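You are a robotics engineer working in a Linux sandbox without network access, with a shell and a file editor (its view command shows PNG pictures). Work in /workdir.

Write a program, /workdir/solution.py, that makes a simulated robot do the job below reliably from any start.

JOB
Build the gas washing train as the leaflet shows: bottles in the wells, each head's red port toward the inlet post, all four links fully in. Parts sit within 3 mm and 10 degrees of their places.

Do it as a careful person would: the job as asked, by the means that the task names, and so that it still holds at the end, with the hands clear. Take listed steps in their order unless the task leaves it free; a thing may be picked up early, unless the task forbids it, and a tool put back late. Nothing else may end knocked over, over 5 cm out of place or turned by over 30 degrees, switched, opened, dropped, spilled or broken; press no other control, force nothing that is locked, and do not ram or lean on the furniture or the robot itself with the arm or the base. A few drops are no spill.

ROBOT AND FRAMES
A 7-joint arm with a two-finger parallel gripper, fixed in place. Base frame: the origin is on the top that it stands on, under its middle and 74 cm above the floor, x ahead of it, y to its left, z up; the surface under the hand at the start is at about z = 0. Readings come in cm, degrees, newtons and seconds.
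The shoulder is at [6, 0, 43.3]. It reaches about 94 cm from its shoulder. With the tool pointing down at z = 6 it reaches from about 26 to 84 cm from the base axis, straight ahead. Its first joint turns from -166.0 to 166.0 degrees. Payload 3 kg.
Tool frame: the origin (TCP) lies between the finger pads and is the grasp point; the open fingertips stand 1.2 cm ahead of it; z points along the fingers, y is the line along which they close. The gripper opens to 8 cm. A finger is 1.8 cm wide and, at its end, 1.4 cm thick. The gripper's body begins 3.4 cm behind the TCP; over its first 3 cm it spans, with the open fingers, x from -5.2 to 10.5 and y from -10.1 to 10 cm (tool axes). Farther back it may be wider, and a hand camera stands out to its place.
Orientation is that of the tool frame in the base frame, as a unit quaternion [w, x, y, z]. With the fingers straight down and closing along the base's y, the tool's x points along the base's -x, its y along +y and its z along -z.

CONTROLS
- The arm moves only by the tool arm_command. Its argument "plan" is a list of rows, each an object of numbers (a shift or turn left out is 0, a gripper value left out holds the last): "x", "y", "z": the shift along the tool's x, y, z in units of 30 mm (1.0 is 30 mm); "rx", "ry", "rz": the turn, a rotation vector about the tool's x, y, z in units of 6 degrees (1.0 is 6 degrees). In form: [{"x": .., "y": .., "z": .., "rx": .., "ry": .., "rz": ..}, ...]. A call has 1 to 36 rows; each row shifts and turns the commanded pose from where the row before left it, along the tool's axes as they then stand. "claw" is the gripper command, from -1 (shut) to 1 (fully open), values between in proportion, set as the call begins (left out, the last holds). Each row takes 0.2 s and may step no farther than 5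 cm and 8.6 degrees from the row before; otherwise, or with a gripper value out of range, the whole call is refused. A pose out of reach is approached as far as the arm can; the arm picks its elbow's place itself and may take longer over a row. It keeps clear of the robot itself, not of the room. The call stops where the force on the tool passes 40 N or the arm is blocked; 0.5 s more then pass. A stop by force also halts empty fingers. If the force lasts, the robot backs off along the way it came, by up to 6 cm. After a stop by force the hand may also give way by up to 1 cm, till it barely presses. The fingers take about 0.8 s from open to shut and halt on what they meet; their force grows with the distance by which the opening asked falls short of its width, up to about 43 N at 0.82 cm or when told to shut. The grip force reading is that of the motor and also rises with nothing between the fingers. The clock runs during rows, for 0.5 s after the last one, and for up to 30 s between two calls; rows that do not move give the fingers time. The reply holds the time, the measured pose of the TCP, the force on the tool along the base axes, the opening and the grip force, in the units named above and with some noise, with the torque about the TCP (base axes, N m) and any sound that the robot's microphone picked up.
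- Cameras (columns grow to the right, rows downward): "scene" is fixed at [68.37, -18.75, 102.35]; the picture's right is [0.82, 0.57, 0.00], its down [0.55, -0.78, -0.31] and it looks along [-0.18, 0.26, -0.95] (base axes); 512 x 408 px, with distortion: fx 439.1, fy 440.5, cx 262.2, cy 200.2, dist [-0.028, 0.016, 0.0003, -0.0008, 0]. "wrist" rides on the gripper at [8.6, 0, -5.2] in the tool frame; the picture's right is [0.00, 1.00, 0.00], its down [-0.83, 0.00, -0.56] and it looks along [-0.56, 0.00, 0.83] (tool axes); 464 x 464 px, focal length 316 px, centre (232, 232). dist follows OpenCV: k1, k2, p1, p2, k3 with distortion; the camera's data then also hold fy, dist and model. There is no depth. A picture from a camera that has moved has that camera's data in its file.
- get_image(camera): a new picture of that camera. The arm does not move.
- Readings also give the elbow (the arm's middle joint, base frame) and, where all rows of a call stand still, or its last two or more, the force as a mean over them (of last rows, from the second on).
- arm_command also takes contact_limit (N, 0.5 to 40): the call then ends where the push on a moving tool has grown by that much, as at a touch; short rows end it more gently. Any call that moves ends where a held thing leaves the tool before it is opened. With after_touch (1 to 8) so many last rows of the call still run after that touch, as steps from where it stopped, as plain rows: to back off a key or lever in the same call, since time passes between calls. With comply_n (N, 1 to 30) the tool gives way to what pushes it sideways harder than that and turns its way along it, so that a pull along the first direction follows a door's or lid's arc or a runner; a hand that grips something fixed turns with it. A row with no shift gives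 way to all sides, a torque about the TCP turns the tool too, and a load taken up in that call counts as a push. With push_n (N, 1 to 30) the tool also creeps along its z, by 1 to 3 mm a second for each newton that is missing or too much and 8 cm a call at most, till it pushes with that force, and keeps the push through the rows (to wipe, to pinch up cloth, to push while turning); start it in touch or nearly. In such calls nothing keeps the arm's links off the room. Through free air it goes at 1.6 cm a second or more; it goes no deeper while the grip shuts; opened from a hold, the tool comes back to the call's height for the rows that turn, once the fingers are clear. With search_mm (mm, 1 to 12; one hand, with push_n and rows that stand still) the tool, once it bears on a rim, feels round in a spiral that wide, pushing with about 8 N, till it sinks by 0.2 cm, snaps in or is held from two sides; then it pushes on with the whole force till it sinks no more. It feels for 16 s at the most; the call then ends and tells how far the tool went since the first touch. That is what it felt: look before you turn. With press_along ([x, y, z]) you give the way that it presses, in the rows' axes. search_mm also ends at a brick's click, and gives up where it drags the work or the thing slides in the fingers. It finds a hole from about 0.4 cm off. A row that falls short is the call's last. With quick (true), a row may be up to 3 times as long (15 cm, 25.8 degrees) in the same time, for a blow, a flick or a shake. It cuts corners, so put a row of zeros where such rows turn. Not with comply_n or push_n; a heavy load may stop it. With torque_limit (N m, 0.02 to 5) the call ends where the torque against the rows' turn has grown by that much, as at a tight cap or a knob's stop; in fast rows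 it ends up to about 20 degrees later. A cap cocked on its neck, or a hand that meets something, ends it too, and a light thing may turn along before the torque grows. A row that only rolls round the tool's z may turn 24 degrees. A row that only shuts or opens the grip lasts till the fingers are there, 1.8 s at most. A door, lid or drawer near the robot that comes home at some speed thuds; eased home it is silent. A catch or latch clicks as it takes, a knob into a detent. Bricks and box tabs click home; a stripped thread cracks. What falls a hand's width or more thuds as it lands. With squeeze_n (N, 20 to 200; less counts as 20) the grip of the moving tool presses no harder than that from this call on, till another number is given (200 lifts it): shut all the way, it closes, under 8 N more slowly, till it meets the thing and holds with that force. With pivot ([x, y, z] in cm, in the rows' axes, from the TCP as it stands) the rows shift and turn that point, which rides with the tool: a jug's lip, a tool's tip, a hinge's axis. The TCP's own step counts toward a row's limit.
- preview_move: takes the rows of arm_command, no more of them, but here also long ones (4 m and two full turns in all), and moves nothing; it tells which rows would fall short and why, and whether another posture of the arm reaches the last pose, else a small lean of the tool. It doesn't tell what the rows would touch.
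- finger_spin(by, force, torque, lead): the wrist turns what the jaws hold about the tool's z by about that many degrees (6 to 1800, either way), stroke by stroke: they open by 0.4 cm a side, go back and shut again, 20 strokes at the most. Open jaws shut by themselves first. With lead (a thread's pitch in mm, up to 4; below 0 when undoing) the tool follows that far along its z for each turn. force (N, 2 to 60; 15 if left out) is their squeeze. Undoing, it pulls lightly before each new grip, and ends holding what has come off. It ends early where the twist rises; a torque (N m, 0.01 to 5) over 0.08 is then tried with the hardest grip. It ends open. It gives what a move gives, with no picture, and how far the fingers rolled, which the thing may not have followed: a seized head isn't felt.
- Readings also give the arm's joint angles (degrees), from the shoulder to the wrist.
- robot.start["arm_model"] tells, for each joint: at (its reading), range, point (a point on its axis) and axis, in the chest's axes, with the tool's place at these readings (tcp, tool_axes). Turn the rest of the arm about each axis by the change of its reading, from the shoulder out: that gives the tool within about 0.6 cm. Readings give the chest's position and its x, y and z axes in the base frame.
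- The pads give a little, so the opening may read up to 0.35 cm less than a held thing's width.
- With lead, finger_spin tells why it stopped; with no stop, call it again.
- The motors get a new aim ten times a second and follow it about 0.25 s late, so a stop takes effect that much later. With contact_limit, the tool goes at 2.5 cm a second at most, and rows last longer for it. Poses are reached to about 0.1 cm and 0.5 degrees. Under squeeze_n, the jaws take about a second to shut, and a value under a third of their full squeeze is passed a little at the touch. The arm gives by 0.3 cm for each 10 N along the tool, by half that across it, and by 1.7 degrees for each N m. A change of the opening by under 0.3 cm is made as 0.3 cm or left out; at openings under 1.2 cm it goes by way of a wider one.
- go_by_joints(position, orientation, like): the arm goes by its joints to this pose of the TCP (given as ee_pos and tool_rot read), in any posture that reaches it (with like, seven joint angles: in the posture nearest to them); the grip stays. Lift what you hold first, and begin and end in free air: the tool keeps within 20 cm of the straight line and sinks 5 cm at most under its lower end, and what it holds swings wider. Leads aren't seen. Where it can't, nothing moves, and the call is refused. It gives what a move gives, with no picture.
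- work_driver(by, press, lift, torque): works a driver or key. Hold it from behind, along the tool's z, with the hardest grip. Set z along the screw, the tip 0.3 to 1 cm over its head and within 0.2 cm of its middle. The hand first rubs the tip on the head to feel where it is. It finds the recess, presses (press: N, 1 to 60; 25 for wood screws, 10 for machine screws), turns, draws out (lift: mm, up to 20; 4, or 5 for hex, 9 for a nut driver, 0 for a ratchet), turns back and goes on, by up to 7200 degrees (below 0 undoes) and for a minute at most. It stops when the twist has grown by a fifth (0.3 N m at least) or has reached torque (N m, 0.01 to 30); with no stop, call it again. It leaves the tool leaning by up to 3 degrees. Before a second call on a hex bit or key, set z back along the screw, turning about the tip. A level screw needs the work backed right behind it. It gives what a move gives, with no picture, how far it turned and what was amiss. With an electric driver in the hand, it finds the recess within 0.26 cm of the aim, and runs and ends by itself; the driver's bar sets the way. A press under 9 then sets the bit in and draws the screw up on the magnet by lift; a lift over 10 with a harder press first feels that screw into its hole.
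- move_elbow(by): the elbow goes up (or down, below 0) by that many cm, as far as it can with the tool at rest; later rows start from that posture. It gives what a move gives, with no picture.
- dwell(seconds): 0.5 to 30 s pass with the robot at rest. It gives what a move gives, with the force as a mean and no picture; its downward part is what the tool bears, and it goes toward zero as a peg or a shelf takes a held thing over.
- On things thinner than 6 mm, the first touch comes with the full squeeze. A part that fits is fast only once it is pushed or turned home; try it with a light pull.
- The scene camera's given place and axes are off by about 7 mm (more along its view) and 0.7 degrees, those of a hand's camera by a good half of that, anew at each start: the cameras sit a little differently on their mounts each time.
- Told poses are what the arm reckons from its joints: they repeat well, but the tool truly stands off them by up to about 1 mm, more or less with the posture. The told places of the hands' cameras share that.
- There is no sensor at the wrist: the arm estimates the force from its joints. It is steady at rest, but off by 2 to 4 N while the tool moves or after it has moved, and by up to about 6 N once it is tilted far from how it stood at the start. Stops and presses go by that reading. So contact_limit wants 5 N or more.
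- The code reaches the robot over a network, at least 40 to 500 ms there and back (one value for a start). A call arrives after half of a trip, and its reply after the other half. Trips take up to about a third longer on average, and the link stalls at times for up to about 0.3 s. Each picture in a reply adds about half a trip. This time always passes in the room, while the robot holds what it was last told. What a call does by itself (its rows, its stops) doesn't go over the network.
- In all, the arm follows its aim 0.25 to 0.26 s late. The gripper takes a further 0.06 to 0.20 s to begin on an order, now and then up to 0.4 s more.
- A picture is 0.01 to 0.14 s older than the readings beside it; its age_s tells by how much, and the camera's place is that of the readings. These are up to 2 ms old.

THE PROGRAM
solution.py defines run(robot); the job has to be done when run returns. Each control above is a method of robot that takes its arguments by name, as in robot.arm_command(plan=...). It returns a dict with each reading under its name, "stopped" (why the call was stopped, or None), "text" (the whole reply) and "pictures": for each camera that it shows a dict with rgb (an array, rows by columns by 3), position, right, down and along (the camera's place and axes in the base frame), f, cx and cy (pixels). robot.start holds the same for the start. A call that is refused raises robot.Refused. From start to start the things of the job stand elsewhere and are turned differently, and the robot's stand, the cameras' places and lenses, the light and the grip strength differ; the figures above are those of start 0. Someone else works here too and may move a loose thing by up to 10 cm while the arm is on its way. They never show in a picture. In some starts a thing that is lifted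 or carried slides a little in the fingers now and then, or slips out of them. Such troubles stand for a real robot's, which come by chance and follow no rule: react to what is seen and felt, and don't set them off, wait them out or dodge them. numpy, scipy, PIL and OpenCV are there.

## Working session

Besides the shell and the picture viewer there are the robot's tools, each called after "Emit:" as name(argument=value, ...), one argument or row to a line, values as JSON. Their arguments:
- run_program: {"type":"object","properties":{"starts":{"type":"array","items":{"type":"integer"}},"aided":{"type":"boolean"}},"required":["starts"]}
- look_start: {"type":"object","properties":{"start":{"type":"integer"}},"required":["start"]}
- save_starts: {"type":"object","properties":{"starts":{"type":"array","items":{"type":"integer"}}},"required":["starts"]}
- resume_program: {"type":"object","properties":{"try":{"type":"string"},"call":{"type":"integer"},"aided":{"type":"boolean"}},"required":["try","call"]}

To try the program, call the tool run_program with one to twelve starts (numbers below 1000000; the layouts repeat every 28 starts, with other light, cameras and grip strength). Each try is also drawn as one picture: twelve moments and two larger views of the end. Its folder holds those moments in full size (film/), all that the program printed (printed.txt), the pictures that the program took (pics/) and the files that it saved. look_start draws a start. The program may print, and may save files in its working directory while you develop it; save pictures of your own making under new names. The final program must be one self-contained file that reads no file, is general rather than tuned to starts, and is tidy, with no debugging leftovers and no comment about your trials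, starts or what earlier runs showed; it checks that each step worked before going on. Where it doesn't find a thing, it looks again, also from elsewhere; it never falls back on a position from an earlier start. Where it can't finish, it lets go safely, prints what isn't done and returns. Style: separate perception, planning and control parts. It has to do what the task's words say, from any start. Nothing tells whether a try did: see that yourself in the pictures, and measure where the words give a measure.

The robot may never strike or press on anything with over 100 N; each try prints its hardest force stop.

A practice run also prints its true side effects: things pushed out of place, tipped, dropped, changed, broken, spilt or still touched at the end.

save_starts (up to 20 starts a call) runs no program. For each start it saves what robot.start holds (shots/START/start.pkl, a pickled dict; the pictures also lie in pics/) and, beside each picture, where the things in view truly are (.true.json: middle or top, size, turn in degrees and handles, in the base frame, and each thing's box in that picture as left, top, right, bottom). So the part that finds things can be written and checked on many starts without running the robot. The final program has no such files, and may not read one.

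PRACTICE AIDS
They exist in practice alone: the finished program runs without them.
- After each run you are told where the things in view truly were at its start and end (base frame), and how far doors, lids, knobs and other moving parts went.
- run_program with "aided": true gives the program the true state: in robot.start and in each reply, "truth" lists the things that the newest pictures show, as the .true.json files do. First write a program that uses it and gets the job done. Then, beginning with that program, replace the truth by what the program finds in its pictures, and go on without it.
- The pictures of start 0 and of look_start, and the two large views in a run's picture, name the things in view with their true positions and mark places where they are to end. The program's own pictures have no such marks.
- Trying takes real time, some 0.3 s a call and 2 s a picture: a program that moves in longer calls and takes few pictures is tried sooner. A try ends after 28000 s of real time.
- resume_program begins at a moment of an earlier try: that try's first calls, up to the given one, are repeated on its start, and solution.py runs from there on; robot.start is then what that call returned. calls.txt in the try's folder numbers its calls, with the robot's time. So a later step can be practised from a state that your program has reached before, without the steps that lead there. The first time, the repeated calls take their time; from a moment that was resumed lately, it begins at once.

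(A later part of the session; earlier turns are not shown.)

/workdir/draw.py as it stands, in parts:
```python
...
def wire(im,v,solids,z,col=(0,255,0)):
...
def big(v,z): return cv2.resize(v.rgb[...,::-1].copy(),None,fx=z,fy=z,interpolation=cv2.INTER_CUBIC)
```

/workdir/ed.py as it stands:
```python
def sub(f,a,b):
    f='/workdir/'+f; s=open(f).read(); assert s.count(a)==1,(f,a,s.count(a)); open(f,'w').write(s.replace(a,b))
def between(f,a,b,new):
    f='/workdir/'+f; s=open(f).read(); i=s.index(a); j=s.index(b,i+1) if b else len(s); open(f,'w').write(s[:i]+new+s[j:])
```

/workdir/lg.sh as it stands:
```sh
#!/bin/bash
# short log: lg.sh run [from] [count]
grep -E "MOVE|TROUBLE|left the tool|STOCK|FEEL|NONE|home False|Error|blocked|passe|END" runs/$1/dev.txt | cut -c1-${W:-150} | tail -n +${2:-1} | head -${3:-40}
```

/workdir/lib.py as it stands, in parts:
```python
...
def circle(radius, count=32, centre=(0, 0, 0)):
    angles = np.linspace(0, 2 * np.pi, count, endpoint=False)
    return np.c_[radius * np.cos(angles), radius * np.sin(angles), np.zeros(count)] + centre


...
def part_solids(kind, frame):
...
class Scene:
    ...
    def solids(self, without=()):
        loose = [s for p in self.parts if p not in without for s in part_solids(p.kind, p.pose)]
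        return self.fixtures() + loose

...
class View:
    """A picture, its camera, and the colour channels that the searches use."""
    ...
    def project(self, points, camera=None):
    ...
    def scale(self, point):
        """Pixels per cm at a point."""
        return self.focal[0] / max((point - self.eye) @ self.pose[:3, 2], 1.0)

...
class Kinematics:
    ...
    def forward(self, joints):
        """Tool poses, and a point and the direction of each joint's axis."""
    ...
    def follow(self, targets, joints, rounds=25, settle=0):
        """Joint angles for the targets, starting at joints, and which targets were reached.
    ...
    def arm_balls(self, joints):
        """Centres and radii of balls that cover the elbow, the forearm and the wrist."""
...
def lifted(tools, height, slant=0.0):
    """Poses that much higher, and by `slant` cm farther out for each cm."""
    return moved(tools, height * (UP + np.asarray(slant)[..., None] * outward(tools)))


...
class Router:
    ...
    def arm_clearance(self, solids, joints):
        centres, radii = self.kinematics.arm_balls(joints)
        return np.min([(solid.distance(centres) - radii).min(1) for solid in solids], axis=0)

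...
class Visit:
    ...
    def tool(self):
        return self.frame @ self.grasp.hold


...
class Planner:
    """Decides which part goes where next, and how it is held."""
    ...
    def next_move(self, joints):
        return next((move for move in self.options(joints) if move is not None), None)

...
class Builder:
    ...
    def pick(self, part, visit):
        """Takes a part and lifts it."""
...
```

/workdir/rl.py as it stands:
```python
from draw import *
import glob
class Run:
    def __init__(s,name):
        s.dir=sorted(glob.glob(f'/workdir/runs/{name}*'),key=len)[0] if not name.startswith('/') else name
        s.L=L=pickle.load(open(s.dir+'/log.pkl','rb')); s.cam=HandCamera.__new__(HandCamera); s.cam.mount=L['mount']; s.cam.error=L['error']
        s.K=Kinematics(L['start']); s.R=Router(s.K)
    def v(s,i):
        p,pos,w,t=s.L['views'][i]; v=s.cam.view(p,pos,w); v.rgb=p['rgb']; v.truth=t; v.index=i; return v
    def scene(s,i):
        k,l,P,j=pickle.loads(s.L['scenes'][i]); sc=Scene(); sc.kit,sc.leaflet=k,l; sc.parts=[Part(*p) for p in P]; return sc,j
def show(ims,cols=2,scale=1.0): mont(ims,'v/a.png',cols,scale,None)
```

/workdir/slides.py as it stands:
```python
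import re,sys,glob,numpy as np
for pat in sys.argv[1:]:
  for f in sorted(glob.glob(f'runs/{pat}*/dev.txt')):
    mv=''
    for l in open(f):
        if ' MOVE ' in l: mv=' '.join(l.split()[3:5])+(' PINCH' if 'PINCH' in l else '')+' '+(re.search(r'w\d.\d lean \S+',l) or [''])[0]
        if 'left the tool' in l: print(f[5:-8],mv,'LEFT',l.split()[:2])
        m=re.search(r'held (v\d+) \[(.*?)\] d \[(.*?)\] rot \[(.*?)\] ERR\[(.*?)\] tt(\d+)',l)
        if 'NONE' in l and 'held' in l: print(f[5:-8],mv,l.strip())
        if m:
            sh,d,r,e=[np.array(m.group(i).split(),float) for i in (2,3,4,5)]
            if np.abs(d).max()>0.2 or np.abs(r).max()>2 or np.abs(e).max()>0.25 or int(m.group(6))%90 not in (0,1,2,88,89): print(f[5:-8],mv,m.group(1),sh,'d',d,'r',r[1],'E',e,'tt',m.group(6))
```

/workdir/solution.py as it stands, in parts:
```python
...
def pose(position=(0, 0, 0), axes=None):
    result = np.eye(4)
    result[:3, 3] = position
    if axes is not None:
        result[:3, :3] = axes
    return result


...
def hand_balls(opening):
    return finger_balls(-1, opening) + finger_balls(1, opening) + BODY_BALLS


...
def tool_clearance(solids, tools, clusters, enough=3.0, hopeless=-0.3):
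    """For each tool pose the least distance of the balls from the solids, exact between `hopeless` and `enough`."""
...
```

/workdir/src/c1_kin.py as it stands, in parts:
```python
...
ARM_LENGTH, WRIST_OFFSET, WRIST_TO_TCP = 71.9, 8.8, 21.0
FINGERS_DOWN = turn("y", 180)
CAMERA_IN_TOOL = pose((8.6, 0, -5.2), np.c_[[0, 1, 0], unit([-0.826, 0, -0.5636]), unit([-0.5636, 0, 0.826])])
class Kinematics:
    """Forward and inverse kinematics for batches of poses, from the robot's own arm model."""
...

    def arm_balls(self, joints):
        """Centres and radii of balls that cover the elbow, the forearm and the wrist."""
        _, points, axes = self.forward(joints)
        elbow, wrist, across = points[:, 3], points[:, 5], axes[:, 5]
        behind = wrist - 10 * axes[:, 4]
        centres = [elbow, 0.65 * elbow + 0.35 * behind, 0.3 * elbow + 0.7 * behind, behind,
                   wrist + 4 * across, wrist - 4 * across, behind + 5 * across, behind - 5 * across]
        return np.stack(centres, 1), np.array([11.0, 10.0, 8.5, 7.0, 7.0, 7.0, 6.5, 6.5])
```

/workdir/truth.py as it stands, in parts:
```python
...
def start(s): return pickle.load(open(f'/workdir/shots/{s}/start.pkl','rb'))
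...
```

```bash
cd /workdir; for s in 32 39; do ./lg.sh 020_start$s 1 70 | grep -v "^.*STOCK" | tail -22; echo; done; python3 slides.py 020
```

```text
 411.9 #194 MOVE 6 head (23.51 0.11 11.40 t0.0 y13.5) SEAT (11.20 0.00 12.80 t0.0 y0.0)  w3.4 lean 0/0 cost 1.9 0.7 cpu 18
 456.2 #214 MOVE 7 head (23.50 -6.09 11.40 t0.0 y-42.6) SEAT (5.60 0.00 12.80 t0.0 y0.0)  w3.4 lean 0/0 cost 1.9 0.7 cpu 18
 503.4 #236 MOVE 8 head (23.50 6.31 11.40 t0.0 y-23.6) SEAT (0.00 0.00 12.80 t0.0 y0.0)  w3.4 lean 0/0 cost 2.0 0.9 cpu 7
 540.4 #258 MOVE 9 head (23.51 -12.27 11.40 t0.0 y24.2) SEAT (-5.60 0.00 12.80 t0.0 y0.0)  w3.4 lean 0/0 cost 2.0 0.8 cpu 7
 577.5 #280 MOVE 10 link (7.40 -9.00 1.00 t0.0 y54.8) SEAT (8.40 0.00 11.60 t0.0 y180.0)  w1.3 lean 15/15 cost 1.7 0.3 cpu 0
 603.9 #300 MOVE 11 link (8.31 10.48 1.00 t0.0 y22.6) SEAT (2.80 0.00 11.60 t0.0 y180.0)  w1.3 lean 30/30 cost 4.8 0.3 cpu 0
 631.1 #321 MOVE 12 link (-16.23 -14.11 1.00 t0.0 y45.4) SEAT (-2.80 0.00 11.60 t0.0 y180.0)  w1.3 lean 0/0 cost 0.5 0.3 cpu 0
 662.8 #343 MOVE 13 link (-17.02 -6.51 5.56 t176.1 y-163.8) PARK (-25.65 -5.51 1.64 t90.0 y-150.0) PINCH w4.4 lean 44/49 cost 3.0 2.3 cpu 7
 720.0 #375 MOVE 14 link (-25.56 -5.48 1.64 t90.0 y-152.6) PARK (-18.00 -7.50 1.00 t0.0 y30.0)  w4.4 lean 50/40 cost 1.0 1.5 cpu 2
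 745.7 #389   stop: the held thing left the tool; the commanded pose is now the measured one F [-0.7, -0.3, 1.7] w 0.0
 745.7 #389 TROUBLE a move was stopped: the held thing left the tool; the commanded pose is now the measured one
 745.7 #389 TROUBLE the link is not in the fingers
 768.0 #404 MOVE 15 link (-5.10 -10.69 2.14 t91.3 y-116.6) PARK (-22.65 -9.01 1.64 t90.0 y30.0) PINCH w1.8 lean 12/29 cost 3.9 1.5 cpu 9
 826.1 #431 MOVE 16 link (-22.74 -9.01 1.64 t90.0 y-149.5) PARK (-18.00 -7.50 1.00 t0.0 y30.0)  w4.4 lean 50/40 cost 0.9 1.5 cpu 3
 845.1 #441   stop: stopped in row 6: the held thing left the tool; the commanded pose is now the measured one F [-0.3, -0.8, 1.4] w 1.33
 845.1 #441 TROUBLE the link is not in the fingers
 864.6 #454 MOVE 17 link (-14.16 -13.65 1.64 t90.0 y90.1) PARK (-21.50 -14.50 1.00 t0.0 y30.0)  w4.4 lean 29/61 cost 3.7 2.1 cpu 3
 881.7 #462 TROUBLE a link is not where it should be
 910.0 #480 MOVE 18 link (-17.58 -5.91 1.64 t90.0 y91.6) PARK (-26.49 -9.85 1.64 t90.0 y-120.0) PINCH w4.4 lean 3/3 cost 2.3 1.6 cpu 13
 939.6 #490   stop: stopped in row 5: the held thing left the tool; the commanded pose is now the measured one F [1.3, -0.8, 0.0] w 0.0
 939.6 #490 TROUBLE the link is not in the fingers
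 944.5 #493 END cpu 275

 403.0 #230 MOVE 8 head (23.46 -6.12 11.40 t0.0 y-44.1) SEAT (5.60 0.00 12.80 t0.0 y0.0)  w3.4 lean 0/0 cost 2.0 1.0 cpu 0
 432.9 #252 MOVE 9 head (23.49 6.36 11.40 t0.0 y-19.4) SEAT (0.00 0.00 12.80 t0.0 y0.0)  w3.4 lean 12/12 cost 3.0 1.0 cpu 1
 463.6 #274 MOVE 10 head (23.52 -12.35 11.40 t0.0 y20.0) SEAT (-5.60 -0.00 12.80 t0.0 y0.0)  w3.4 lean 0/0 cost 2.2 1.0 cpu 0
 495.9 #296 MOVE 11 link (9.38 -7.03 1.00 t0.0 y99.0) SEAT (8.40 -0.00 11.60 t0.0 y180.0)  w1.3 lean 15/15 cost 1.6 0.3 cpu 0
 524.2 #316 MOVE 12 link (-3.59 -12.52 1.00 t0.0 y1.2) SEAT (2.80 0.00 11.60 t0.0 y180.0)  w1.3 lean 0/0 cost 1.9 0.1 cpu 0
 550.9 #336 MOVE 13 link (-21.25 -13.73 1.00 t0.0 y-75.8) SEAT (-2.80 0.00 11.60 t0.0 y180.0)  w1.3 lean 0/0 cost 0.5 0.2 cpu 0
 575.4 #355 MOVE 14 link (-2.47 -19.97 1.64 t90.0 y5.7) PARK (-18.00 -7.50 1.00 t0.0 y0.0)  w4.4 lean 29/61 cost 3.7 1.8 cpu 2
 595.0 #363   stop: stopped in row 6: the arm was blocked (forearm on something outside); the commanded pose i F [1.7, 0.0, 1.0] w 5.54
 595.0 #363 TROUBLE the fingers met something above the link
 625.3 #381 MOVE 15 link (-2.47 -19.97 1.64 t90.0 y5.7) PARK (-18.00 -7.50 1.00 t0.0 y0.0)  w4.4 lean 29/61 cost 3.4 1.8 cpu 2
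 641.8 #389   stop: stopped in row 6: the arm was blocked (forearm on something outside); the commanded pose i F [2.1, -0.2, 0.7] w 5.54
 641.8 #389 TROUBLE the fingers met something above the link
 673.0 #407 MOVE 16 link (-2.46 -19.97 1.64 t90.0 y5.8) PARK (-18.00 -7.50 1.00 t0.0 y0.0)  w4.4 lean 29/61 cost 3.4 1.8 cpu 2
 689.8 #415   stop: stopped in row 6: the arm was blocked (forearm on something outside); the commanded pose i F [1.9, -0.9, 0.8] w 5.54
 689.8 #415 TROUBLE the fingers met something above the link
 720.6 #433 MOVE 17 link (-2.44 -19.98 1.64 t90.0 y6.2) PARK (-18.00 -7.50 1.00 t0.0 y0.0)  w4.4 lean 29/61 cost 3.4 1.8 cpu 2
 737.2 #441   stop: stopped in row 6: the arm was blocked (forearm on something outside); the commanded pose i F [2.6, -2.0, 1.9] w 5.54
 737.2 #441 TROUBLE the fingers met something above the link
 767.9 #459 MOVE 18 link (-2.44 -19.98 1.64 t90.0 y5.9) PARK (-18.00 -7.50 1.00 t0.0 y0.0)  w4.4 lean 29/61 cost 3.4 1.8 cpu 2
 784.5 #467   stop: stopped in row 6: the arm was blocked (forearm on something outside); the commanded pose i F [2.1, -2.3, 1.5] w 5.54
 784.5 #467 TROUBLE the fingers met something above the link
 791.7 #472 END cpu 85

020_start28 7 head w3.4 lean 0/0 v58 [0.83 0.4 ] d [-0.01 -0.   -0.05] r 0.0 E [-0.01 -0.09  0.11] tt 0
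020_start31 8 head w3.4 lean 0/0 v55 [0.83 0.35] d [0.   0.02 0.3 ] r -0.0 E [-0.02 -0.01  0.01] tt 0
020_start32 0 link w1.3 lean 0/0 LEFT ['70.4', '#37']
020_start32 0 link w1.3 lean 0/0 LEFT ['70.4', '#37']
020_start32 6 head w3.4 lean 0/0 v55 [0.78 0.26] d [ 0.    0.01 -0.05] r -0.0 E [-0.05  0.01 -0.02] tt 0
020_start32 14 link w4.4 lean 50/40 LEFT ['745.7', '#389']
020_start32 14 link w4.4 lean 50/40 LEFT ['745.7', '#389']
020_start32 16 link w4.4 lean 50/40 LEFT ['845.1', '#441']
020_start32 18 link PINCH w4.4 lean 3/3 LEFT ['939.6', '#490']
020_start39 1 bottle w3.2 lean 40/50 v31 [0.63 0.42] d [ 0.04 -0.    0.12] r 2.2 E [ 0.22  0.01 -0.03] tt 1
020_start39 1 bottle w3.2 lean 40/50 v32 [0.63 0.25] d [-0.02 -0.    0.01] r 0.0 E [ 0.2  -0.06 -0.05] tt 3
020_start39 2 bottle PINCH w3.2 lean 8/5 LEFT ['193.3', '#106']
020_start40 6 head w3.4 lean 0/0 LEFT ['249.5', '#167']
020_start40 8 head w3.4 lean 0/0 v55 [0.83 0.43] d [0.01 0.01 0.3 ] r -0.0 E [-0.01 -0.    0.12] tt 1
020_start43 14 link w4.4 lean 50/40 v92 [0.71 0.74] d [ 0.02 -0.01 -0.  ] r 0.0 E [-0.27 -0.08 -0.12] tt 1
020_start43 17 link w4.4 lean 50/40 v109 [0.71 0.42] d [-0.02 -0.   -0.03] r 0.0 E [-0.27  0.   -0.08] tt 2
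020_start43 17 link w4.4 lean 50/40 v110 [0.74 0.58] d [ 0.  0. -0.] r -0.0 E [-0.27  0.01 -0.07] tt 2
020_start44 5 head w3.4 lean 0/0 v40 [0.79 0.22] d [-0.01  0.01  0.06] r -0.0 E [ 0.07  0.1  -0.04] tt 0
020_start44 5 head w3.4 lean 0/0 v41 [0.79 0.38] d [ 0.    0.03 -0.08] r -0.0 E [-0.01  0.12 -0.03] tt 0
020_start46 0 link w1.3 lean 0/0 LEFT ['112.1', '#46']
020_start46 7 head w3.4 lean 0/0 v58 [0.83 0.4 ] d [-0.    0.   -0.02] r -0.0 E [-0.02 -0.01  0.05] tt 0
020_start47 10 link w1.3 lean 15/15 359.5 #256   held v65 NONE
020_start47 10 link w1.3 lean 15/15 362.9 #259   held v66 NONE
```

```bash
cd /workdir && export OMP_NUM_THREADS=1 && grep -A8 "MOVE 14 " runs/020_start39/dev.txt | cut -c1-200; sed -n 360,366p runs/020_start39/calls.txt | cut -c1-260; ls runs/020_start39 runs/020_start39/film; python3 - <<'E'
from rl import *
r=Run('020_start39'); sc,j=r.scene(14); P=Planner(r.R,sc); m=P.next_move(j)
print(m.pick.joints.round(), m.pick.tool[:3,3], m.pick.tool[:3,2])
q=m.pick.joints
for h in (10,6,3,0):
    q=r.K.follow(lifted(m.pick.tool,h)[None],q[None] if q.ndim==1 else q)[0]; c,rad=r.K.arm_balls(q); print(h,q.round(),r.R.arm_clearance(sc.solids(),q)); 
print(c.round(1),rad); print(r.K.forward(q)[1].round(1))
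E
```

```text
 575.4 #355 MOVE 14 link (-2.47 -19.97 1.64 t90.0 y5.7) PARK (-18.00 -7.50 1.00 t0.0 y0.0)  w4.4 lean 29/61 cost 3.7 1.8 cpu 2
 588.1 #359   confirm v99 link  [0.88 0.25] d [-0.06  0.05  0.  ] (-2.51 -19.89 1.64 t90.0 y5.1) ERR[ 0.04  0.11 -0.06] tt90
 591.8 #361   confirm v100 link  [0.88 0.  ] d [ 0.01 -0.01  0.  ] (-2.58 -19.91 1.64 t90.0 y4.0) ERR[ 0.04  0.08 -0.06] tt90
 595.0 #363   stop: stopped in row 6: the arm was blocked (forearm on something outside); the commanded pose i F [1.7, 0.0, 1.0] w 5.54
 595.0 #363   forget link (-2.58 -19.91 1.64 t90.0 y4.0)
 595.0 #363 TROUBLE the fingers met something above the link
 612.2 #375   forget link (-3.27 -12.83 2.46 t90.9 y6.1)
 625.3 #381 STOCK 107 views; missing []
 625.3 #381     link (-2.47 -19.97 1.64 t90.0 y5.7) level
360 591.8 s arm_command
361 592.0 s get_image
362 593.0 s arm_command
363 595.0 s arm_command
364 596.4 s arm_command
365 597.9 s arm_command
366 599.3 s arm_command
runs/020_start39:
calls.txt
dev.txt
film
film.png
log.pkl
pics
printed.txt
solution.py

runs/020_start39/film:
00_0s.png
01_22s.png
02_72s.png
03_107s.png
04_135s.png
05_180s.png
06_255s.png
07_315s.png
08_403s.png
09_502s.png
10_688s.png
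11_792s.png
[ 88.  45. -43. 131.   1.  15.  92.] [49.53 30.74  2.63] [ 0.38 -0.31 -0.87]
10 [[ 89.  44. -44. 131.   1.  16.  92.]] [1.13]
6 [[ 85.  50. -40. 128.   2.  12.  93.]] [1.85]
3 [[ 83.  54. -37. 126.   3.  10.  94.]] [2.94]
0 [[ 81.  58. -35. 123.   4.   9.  95.]] [0.42]
[[[15.4 29.3 54.1]
  [21.3 30.1 45.6]
  [27.1 31.  37.1]
  [32.2 31.6 29.8]
  [33.8 31.8 19.2]
  [39.7 27.9 23.1]
  [28.5 34.  27.4]
  [35.8 29.2 32.2]]] [11.  10.   8.5  7.   7.   7.   6.5  6.5]
[[[ 6.  -0.  43.3]
  [ 6.  -0.  43.3]
  [10.2 26.6 59.8]
  [15.4 29.3 54.1]
  [36.7 29.9 21.1]
  [36.7 29.9 21.1]
  [45.8 33.8 11.4]]]
```

View /workdir/runs/020_start39/film/10_688s.png

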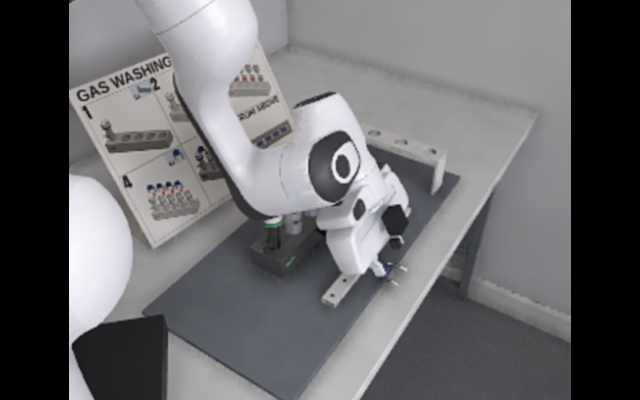

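```bash
cd /workdir && export OMP_NUM_THREADS=1 && python3 - <<'E'
from ed import *
between('src/c1_kin.py','    def arm_balls',None,'''    def arm_balls(self, joints):
        """Centres and radii of balls that cover the elbow, the forearm and the wrist."""
        _, points, axes = self.forward(joints)
        elbow = [points[:, 3] + side * 5.5 * axes[:, 3] for side in (-1, 1)]
        forearm = [points[:, 5] - back * axes[:, 4] + aside * axes[:, 5] for back, aside, _ in FOREARM]
        return np.stack(elbow + forearm, 1), np.r_[7.8, 7.8, np.array(FOREARM)[:, 2]]


''')
sub('src/c1_kin.py','''FINGERS_DOWN =''','''# Balls round the forearm, which curves to one side: how far behind the wrist, how far aside, and the radius.
FOREARM = ((0, 0, 7.2), (0, 8.5, 6.8), (8, 8.5, 6.0), (15, 5, 6.2), (21, 1, 6.3), (28, 0, 6.8), (35, 0, 7.5))
FINGERS_DOWN =''')
E
python3 build.py dev.py; cat truth.py | head -30; cat > t28.py <<'E'
from rl import *
ims=[]
for s in (0,9,3,11):
    st=start(s); K=Kinematics(st); v=View(st['pictures']['scene']); v.rgb=st['pictures']['scene']['rgb']; z=1.5; im=big(v,z)
    c,rad=K.arm_balls(np.array(st['joint angles'],float))
    for p,r in zip(c[0],rad): cv2.circle(im,tuple((v.project(p)*z).astype(int).tolist()),int(r*v.scale(p)*z),(0,255,0),1)
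    ims.append(im)
show(ims,2)
E
python3 t28.py
```

```text
import json,pickle,numpy as np
from lib import *
def things(s):
    T={}
    for ss in (s%28,s%28+28):
      for c in('scene','wrist'):
        try: J=json.load(open(f'/workdir/shots/{ss}/pics/000_{c}.true.json'))['things']
        except FileNotFoundError: continue
        for t in J:
            if not any(k[0]==t['name'] and np.linalg.norm(np.subtract(k[1],t['centre']))<.5 for k in T): T[(t['name'],tuple(t['centre']))]=t
    return list(T.values())
def true_kit(s):
    H=[t for t in things(s) if t['name']=='bottle head']
    yaw=np.mean([t['yaw'] for t in H])+5
    c=np.mean([t['centre'] for t in H],0)
    return shift(c[0],c[1])@turn('z',yaw)@shift(-23.5,3)
def start(s): return pickle.load(open(f'/workdir/shots/{s}/start.pkl','rb'))
def survey(s,run='008'):
    f=f'/workdir/runs/{run}_start{s}/log.pkl'; L=pickle.load(open(f,'rb'))
    st=start(s); w,x,y,z=st['tool_rot']; cam=HandCamera(st['pictures']['wrist'],pose(st['ee_pos'],Rotation.from_quat([x,y,z,w]).as_matrix()))
    V=[cam.view(p,T[:3,3],w) for p,T,w in L]
    k,cam.error=calibrate(V,find_kit(V)[1])
    V=[cam.view(p,T[:3,3],w) for p,T,w in L]
    for v,l in zip(V,L): v.rgb=l[0]['rgb']
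    return k,V
np.set_printoptions(precision=2,suppress=True,linewidth=170)
```

View /workdir/v/a.png

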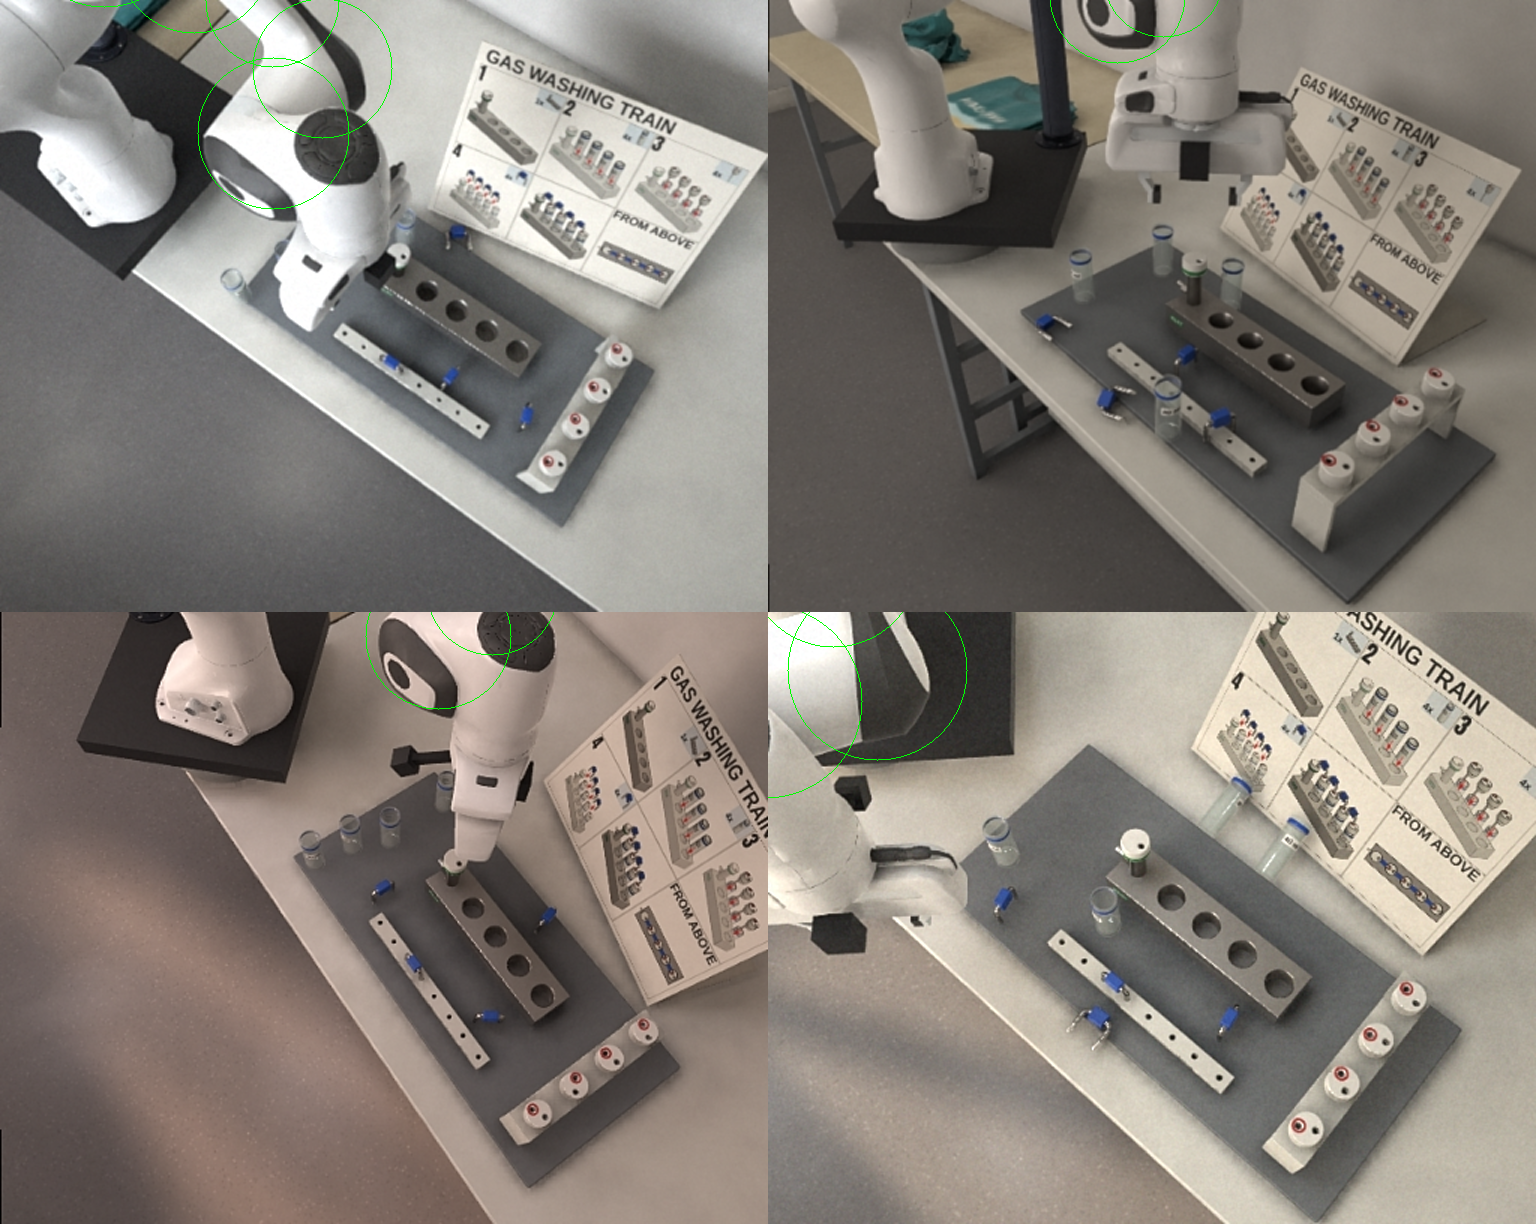

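```bash
cd /workdir && export OMP_NUM_THREADS=1 && python3 - <<'E'
from rl import *
r=Run('020_start39'); sc,j=r.scene(14)
print(r.R.arm_clearance(sc.solids(),np.array([[81,58,-35,123,4,9,95.],[83,54,-37,126,3,10,94.]])))
m=Planner(r.R,sc).next_move(j); print(m.pick.joints.round(),m.pick.grasp.exact,m.cost)
E
for s in 37 43 45; do grep -B7 -A9 "TROUBLE" runs/020_start$s/dev.txt | cut -c1-165 | grep -v "ring\|seat at\|^--" | head -34; echo ====; done
```

```text
[-2.16  0.4 ]
[  48.   33.  -13.  126.   26.   25. -125.] False 3.409619536873331
 128.3 #80   held v27 [0.87 0.55] d [-0.01 -0.    0.01] rot [-0.  0.  0.] ERR[0.08 0.05 0.06] tt0 w 3.13
 132.2 #82   stop: stopped in row 9: the force on the tool changed by as much as was asked; the commanded pos F [-1.1, 0.3, 0.7] w 3.13
 132.2 #82   home True off [0.02 0.02 0.04] F [-1.1  0.3  0.7]
 135.1 #85   confirm v28 bottle  [0.86 0.  ] d [ 0.02 -0.    0.  ] (-0.02 -0.03 2.20 t0.0 y-34.3) ERR[-0.06 -0.    0.04] tt0
 135.1 #85 MOVE 2 bottle (-26.72 -8.45 1.00 t0.0 y-36.0) SEAT (5.60 0.00 2.20 t0.0 y15.0)  w3.2 lean 0/0 cost 1.3 0.2 cpu 1
 139.2 #88   confirm v29 bottle  [0. 0.] d [0. 0. 0.] (-26.72 -8.45 1.00 t0.0 y-36.0) ERR[-0.07 -0.05  0.04] tt0
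 139.2 #88   forget bottle (-26.72 -8.45 1.00 t0.0 y-36.0)
 139.2 #88 TROUBLE a bottle is not where it should be
 145.6 #94 STOCK 33 views; missing []
 145.6 #94     head (23.52 -12.31 11.40 t0.0 y23.7) level
 145.6 #94     head (23.49 -6.11 11.40 t0.0 y-42.8) level
 145.6 #94     head (23.53 0.08 11.40 t0.0 y10.0) level
 145.6 #94     head (23.51 6.30 11.40 t0.0 y-23.2) level
 145.6 #94     link (6.99 -12.41 1.00 t0.0 y75.3) level
 145.6 #94     link (-4.01 -7.91 1.00 t0.0 y94.4) level
 145.6 #94     bottle (2.23 -16.59 1.00 t0.0 y-53.7) level
 145.6 #94     link (-4.08 -17.39 1.26 t92.1 y-62.7) 
 145.6 #94     link (-21.57 -16.13 1.64 t90.0 y98.2) level
 145.6 #94     bottle (-26.69 -8.49 1.00 t0.0 y-45.4) level
 145.6 #94 MOVE 3 bottle (-26.69 -8.49 1.00 t0.0 y-45.4) SEAT (5.60 0.00 2.20 t0.0 y15.0)  w3.2 lean 0/0 cost 1.4 0.2 cpu 1
 150.3 #97   confirm v33 bottle  [0. 0.] d [0. 0. 0.] (-26.69 -8.49 1.00 t0.0 y-45.4) ERR[-0.01 -0.06  0.04] tt0
 150.3 #97   forget bottle (-26.69 -8.49 1.00 t0.0 y-45.4)
 150.3 #97 TROUBLE a bottle is not where it should be
 156.9 #103 STOCK 37 views; missing []
 156.9 #103     head (23.52 -12.31 11.40 t0.0 y23.7) level
 156.9 #103     head (23.49 -6.11 11.40 t0.0 y-42.8) level
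 156.9 #103     head (23.53 0.08 11.40 t0.0 y10.0) level
 156.9 #103     head (23.51 6.30 11.40 t0.0 y-23.2) level
 156.9 #103     link (6.99 -12.41 1.00 t0.0 y75.3) level
 156.9 #103     link (-4.01 -7.91 1.00 t0.0 y94.4) level
 156.9 #103     bottle (2.23 -16.59 1.00 t0.0 y-53.7) level
 156.9 #103     link (-4.08 -17.39 1.26 t92.1 y-62.7) 
====
 197.1 #97   held v32 [0.84 0.54] d [-0.    0.04  0.  ] rot [-0.  0. -0.] ERR[-0.14  0.06 -0.11] tt1 w 3.15
 200.6 #99   stop: stopped in row 9: the force on the tool changed by as much as was asked; the commanded pos F [0.9, -2.0, -0.4] w 3.15
 200.6 #99   home True off [-0.01  0.08  0.05] F [ 0.9 -2.  -0.4]
 203.6 #102   confirm v33 bottle  [0.86 0.  ] d [0.04 0.09 0.  ] (0.07 0.09 2.20 t0.0 y26.3) ERR[-0.1   0.03 -0.17] tt0
 203.6 #102 MOVE 3 bottle (-26.72 -8.50 1.00 t0.0 y-33.9) SEAT (-5.60 0.00 2.20 t0.0 y15.0)  w3.2 lean 0/0 cost 1.3 0.1 cpu 8
 215.1 #105   confirm v34 bottle  [0. 0.] d [0. 0. 0.] (-26.72 -8.50 1.00 t0.0 y-33.9) ERR[-0.01 -0.22 -0.17] tt0
 215.1 #105   forget bottle (-26.72 -8.50 1.00 t0.0 y-33.9)
 215.1 #105 TROUBLE a bottle is not where it should be
 221.7 #111 STOCK 38 views; missing []
 221.7 #111     head (23.60 -12.33 11.40 t0.0 y20.9) level
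 221.7 #111     head (23.61 -6.08 11.40 t0.0 y-38.6) level
 221.7 #111     head (23.63 0.04 11.40 t0.0 y11.2) level
 221.7 #111     head (23.60 6.29 11.40 t0.0 y-24.1) level
 221.7 #111     link (-18.01 5.88 1.00 t0.0 y89.7) level
 221.7 #111     link (-27.45 9.09 1.00 t0.0 y30.5) level
 221.7 #111     bottle (-3.33 9.84 1.00 t0.0 y-60.2) level
 221.7 #111     bottle (-8.88 10.96 1.00 t0.0 y-36.2) level
====
 197.9 #92   held v30 [0.5 0.5] d [-0.02 -0.   -0.  ] rot [-0.  0. -0.] ERR[-0.17 -0.06  0.16] tt0 w 1.25
 207.4 #97   confirm v31 link  [0.79 0.12] d [-0.03  0.04  0.  ] (11.97 9.04 1.00 t0.0 y29.6) ERR[-0.2  -0.1   0.07] tt0
 207.4 #97 MOVE 2 bottle (-31.24 4.93 1.51 t90.4 y-0.6) PARK (-20.78 -0.15 2.60 t90.0 y-120.0) PINCH w3.2 lean 6/6 cost 1.8 2.7 cpu 5
 223.6 #102   confirm v32 bottle  [0.88 0.75] d [ 0.01 -0.02  0.  ] (-31.23 4.89 1.51 t90.4 y-0.8) ERR[-0.    0.02  0.  ] tt90
 228.1 #104   confirm v33 bottle  [0.86 0.57] d [-0.08 -0.01  0.  ] (-31.32 4.88 1.52 t90.5 y78.2) ERR[-0.09  0.02  0.01] tt90
 232.3 #106   stop: stopped in row 6: the force on the tool changed by as much as was asked; the commanded pos F [0.0, -0.3, -0.2] w 5.95
 232.3 #106   forget bottle (-31.24 4.91 1.55 t90.4 y86.0)
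 232.3 #106 TROUBLE the fingers met something above the bottle
 242.8 #112   POSTURE [24, 0, 18, 157, -87, 31, -31] got [15, 0, 27, 158, -87, 31, -30]
 252.8 #119   forget bottle (-31.15 4.87 1.60 t90.0 y179.0)
 265.5 #126 STOCK 40 views; missing []
 265.5 #126     head (23.47 -12.31 11.40 t0.0 y23.8) level
 265.5 #126     head (23.47 -6.11 11.40 t0.0 y-41.6) level
 265.5 #126     head (23.47 0.09 11.40 t0.0 y13.3) level
 265.5 #126     head (23.46 6.30 11.40 t0.0 y-23.6) level
 265.5 #126     link (11.97 9.04 1.00 t0.0 y29.6) level
 265.5 #126     link (-18.03 9.01 1.00 t0.0 y-0.0) level
====
```

```bash
cd /workdir && export OMP_NUM_THREADS=1 && cat > t29.py <<'E'
from rl import *
import sys
ims=[]
for a in sys.argv[1:]:
    n,i=a.split(':'); r=Run(n); i=int(i); v=r.v(i); z=1.2; im=big(v,z)
    for e in r.L['events']:
        if e[1]==i: wire(im,v,part_solids(e[2],e[3]),z,(0,255,0) if e[0]=='held' else (0,255,255))
    ims.append(im)
show(ims,min(3,len(ims)))
E
python3 t29.py 020_start37:29 020_start43:34 020_start47:65 020_start45:33 020_start47:64 020_start47:66; grep -A12 "MOVE 10" runs/020_start47/dev.txt | cut -c1-170
```

```text
 342.2 #242 MOVE 10 link (10.61 7.10 1.00 t0.0 y31.0) SEAT (2.80 -0.00 11.60 t0.0 y180.0)  w1.3 lean 15/15 cost 2.7 0.2 cpu 0
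 346.3 #246   confirm v63 link  [0.79 0.25] d [-0.06  0.03  0.  ] (10.59 7.16 1.00 t0.0 y33.1) ERR[-0.06  0.02 -0.06] tt0
 349.9 #248   confirm v64 link  [0.79 0.78] d [0.05 0.09 0.  ] (10.69 7.19 1.00 t0.0 y31.9) ERR[-0.01  0.11 -0.06] tt0
 359.5 #256   held v65 NONE
 359.5 #256    ring [-0.02  0.07  0.  ]
 359.5 #256    ring [0.04 0.03 0.  ]
 359.5 #256   seat at (2.78 0.01 11.60 t0.0 y179.5)
 362.9 #259   held v66 NONE
 366.1 #261   stop: stopped in row 6: the force on the tool changed by as much as was asked; the commanded pos F [-1.7, 0.8, 2.0] w 1.26
 366.1 #261   home True off [ 0.11  0.05 -0.  ] F [-1.7  0.8  2. ]
 368.7 #264   confirm v67 link  [0.79 0.69] d [0.08 0.03 0.  ] (2.85 -0.02 11.60 t0.0 y179.4) ERR[ 0.04  0.07 -0.06] tt0
 368.7 #264 MOVE 11 link (2.91 -8.49 1.00 t0.0 y72.0) SEAT (-2.80 0.00 11.60 t0.0 y-0.0)  w1.3 lean 0/0 cost 0.4 0.3 cpu 0
 374.4 #268   confirm v68 link  [0.79 0.38] d [-0.02  0.    0.  ] (2.90 -8.47 1.00 t0.0 y72.6) ERR[-0.05 -0.07 -0.06] tt0
```

View /workdir/v/a.png

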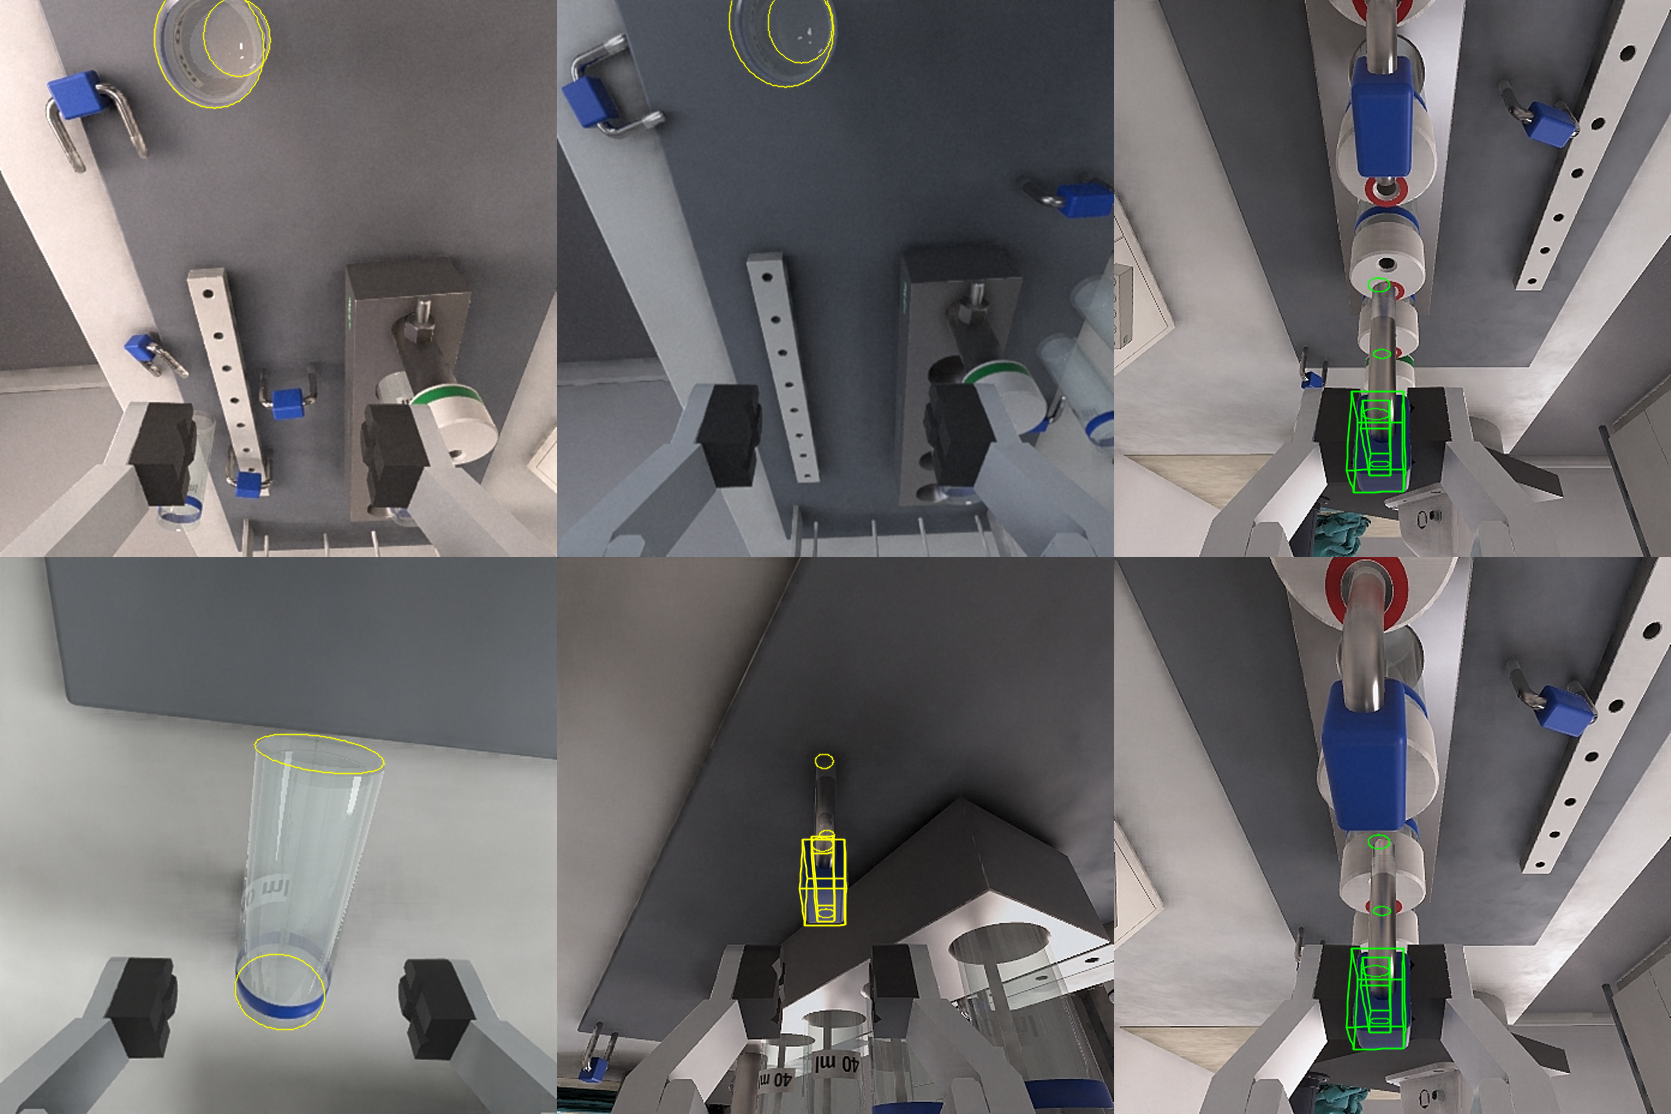

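```bash
cd /workdir && export OMP_NUM_THREADS=1 && python3 - <<'E'
import importlib.util,sys
from rl import *
r=Run('020_start45')
sp=importlib.util.spec_from_file_location('old','runs/020_start45/solution.py'); import os; os.chdir('/tmp'); old=importlib.util.module_from_spec(sp); sys.modules['old']=old; sp.loader.exec_module(old); os.chdir('/workdir')
for i in (32,33,34):
    v=r.v(i); print(i,v.tool[:3,3],v.tool[:3,2],v.tool[:3,1])
sc,j=r.scene(2); print(sc.kit[:3,3])
v=r.v(33)
for h in (0,-2.5,-3,-3.5):
    T=lifted(v.tool,h); print(h,[(k,round(float(tool_clearance([s],T,hand_balls(5.95),3,-3)[0]),2)) for k,s in enumerate(sc.solids()) if tool_clearance([s],T,hand_balls(5.95),3,-3)[0]<2.5])
print([(p.kind,p.pose[:3,3].round(1)) for p in sc.parts if p.kind!='head'])
E
grep -c . runs/020_start45/calls.txt; ls runs/020_start45/film; grep -h "stop:" runs/020_start*/dev.txt | grep -c "changed by"
```

```text
32 [22.81 18.66 12.04] [ 0.11  0.01 -0.99] [ 0.1 -1.  -0. ]
33 [22.79 18.63  4.93] [ 0.11  0.05 -0.99] [ 0.1  -0.99 -0.04]
34 [32.91 23.98 31.35] [ 0.24 -0.43 -0.87] [-0.87 -0.5   0.01]
[59.52 13.66  0.12]
0 [(0, 2.06), (49, 1.89)]
-2.5 [(0, 1.79), (10, 0.78), (49, 1.21)]
-3 [(0, 1.79), (10, 0.28), (49, 1.2)]
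-3.5 [(0, 1.79), (10, -0.22), (49, 1.18)]
[('link', array([71.5, 22.7,  1.1])), ('link', array([41.5, 22.7,  1.1])), ('bottle', array([61.5, -2.8,  1.1])), ('bottle', array([54.1, 24.8,  1.1])), ('bottle', array([32.8,  5.2,  1.1])), ('link', array([44.8, -3.9,  1.8])), ('link', array([90.9, -8.9,  0.8])), ('bottle', array([28.3, 18.6,  1.6]))]
511
00_0s.png
01_31s.png
02_68s.png
03_123s.png
04_183s.png
05_256s.png
06_318s.png
07_445s.png
08_610s.png
09_805s.png
10_910s.png
11_1059s.png
171
```

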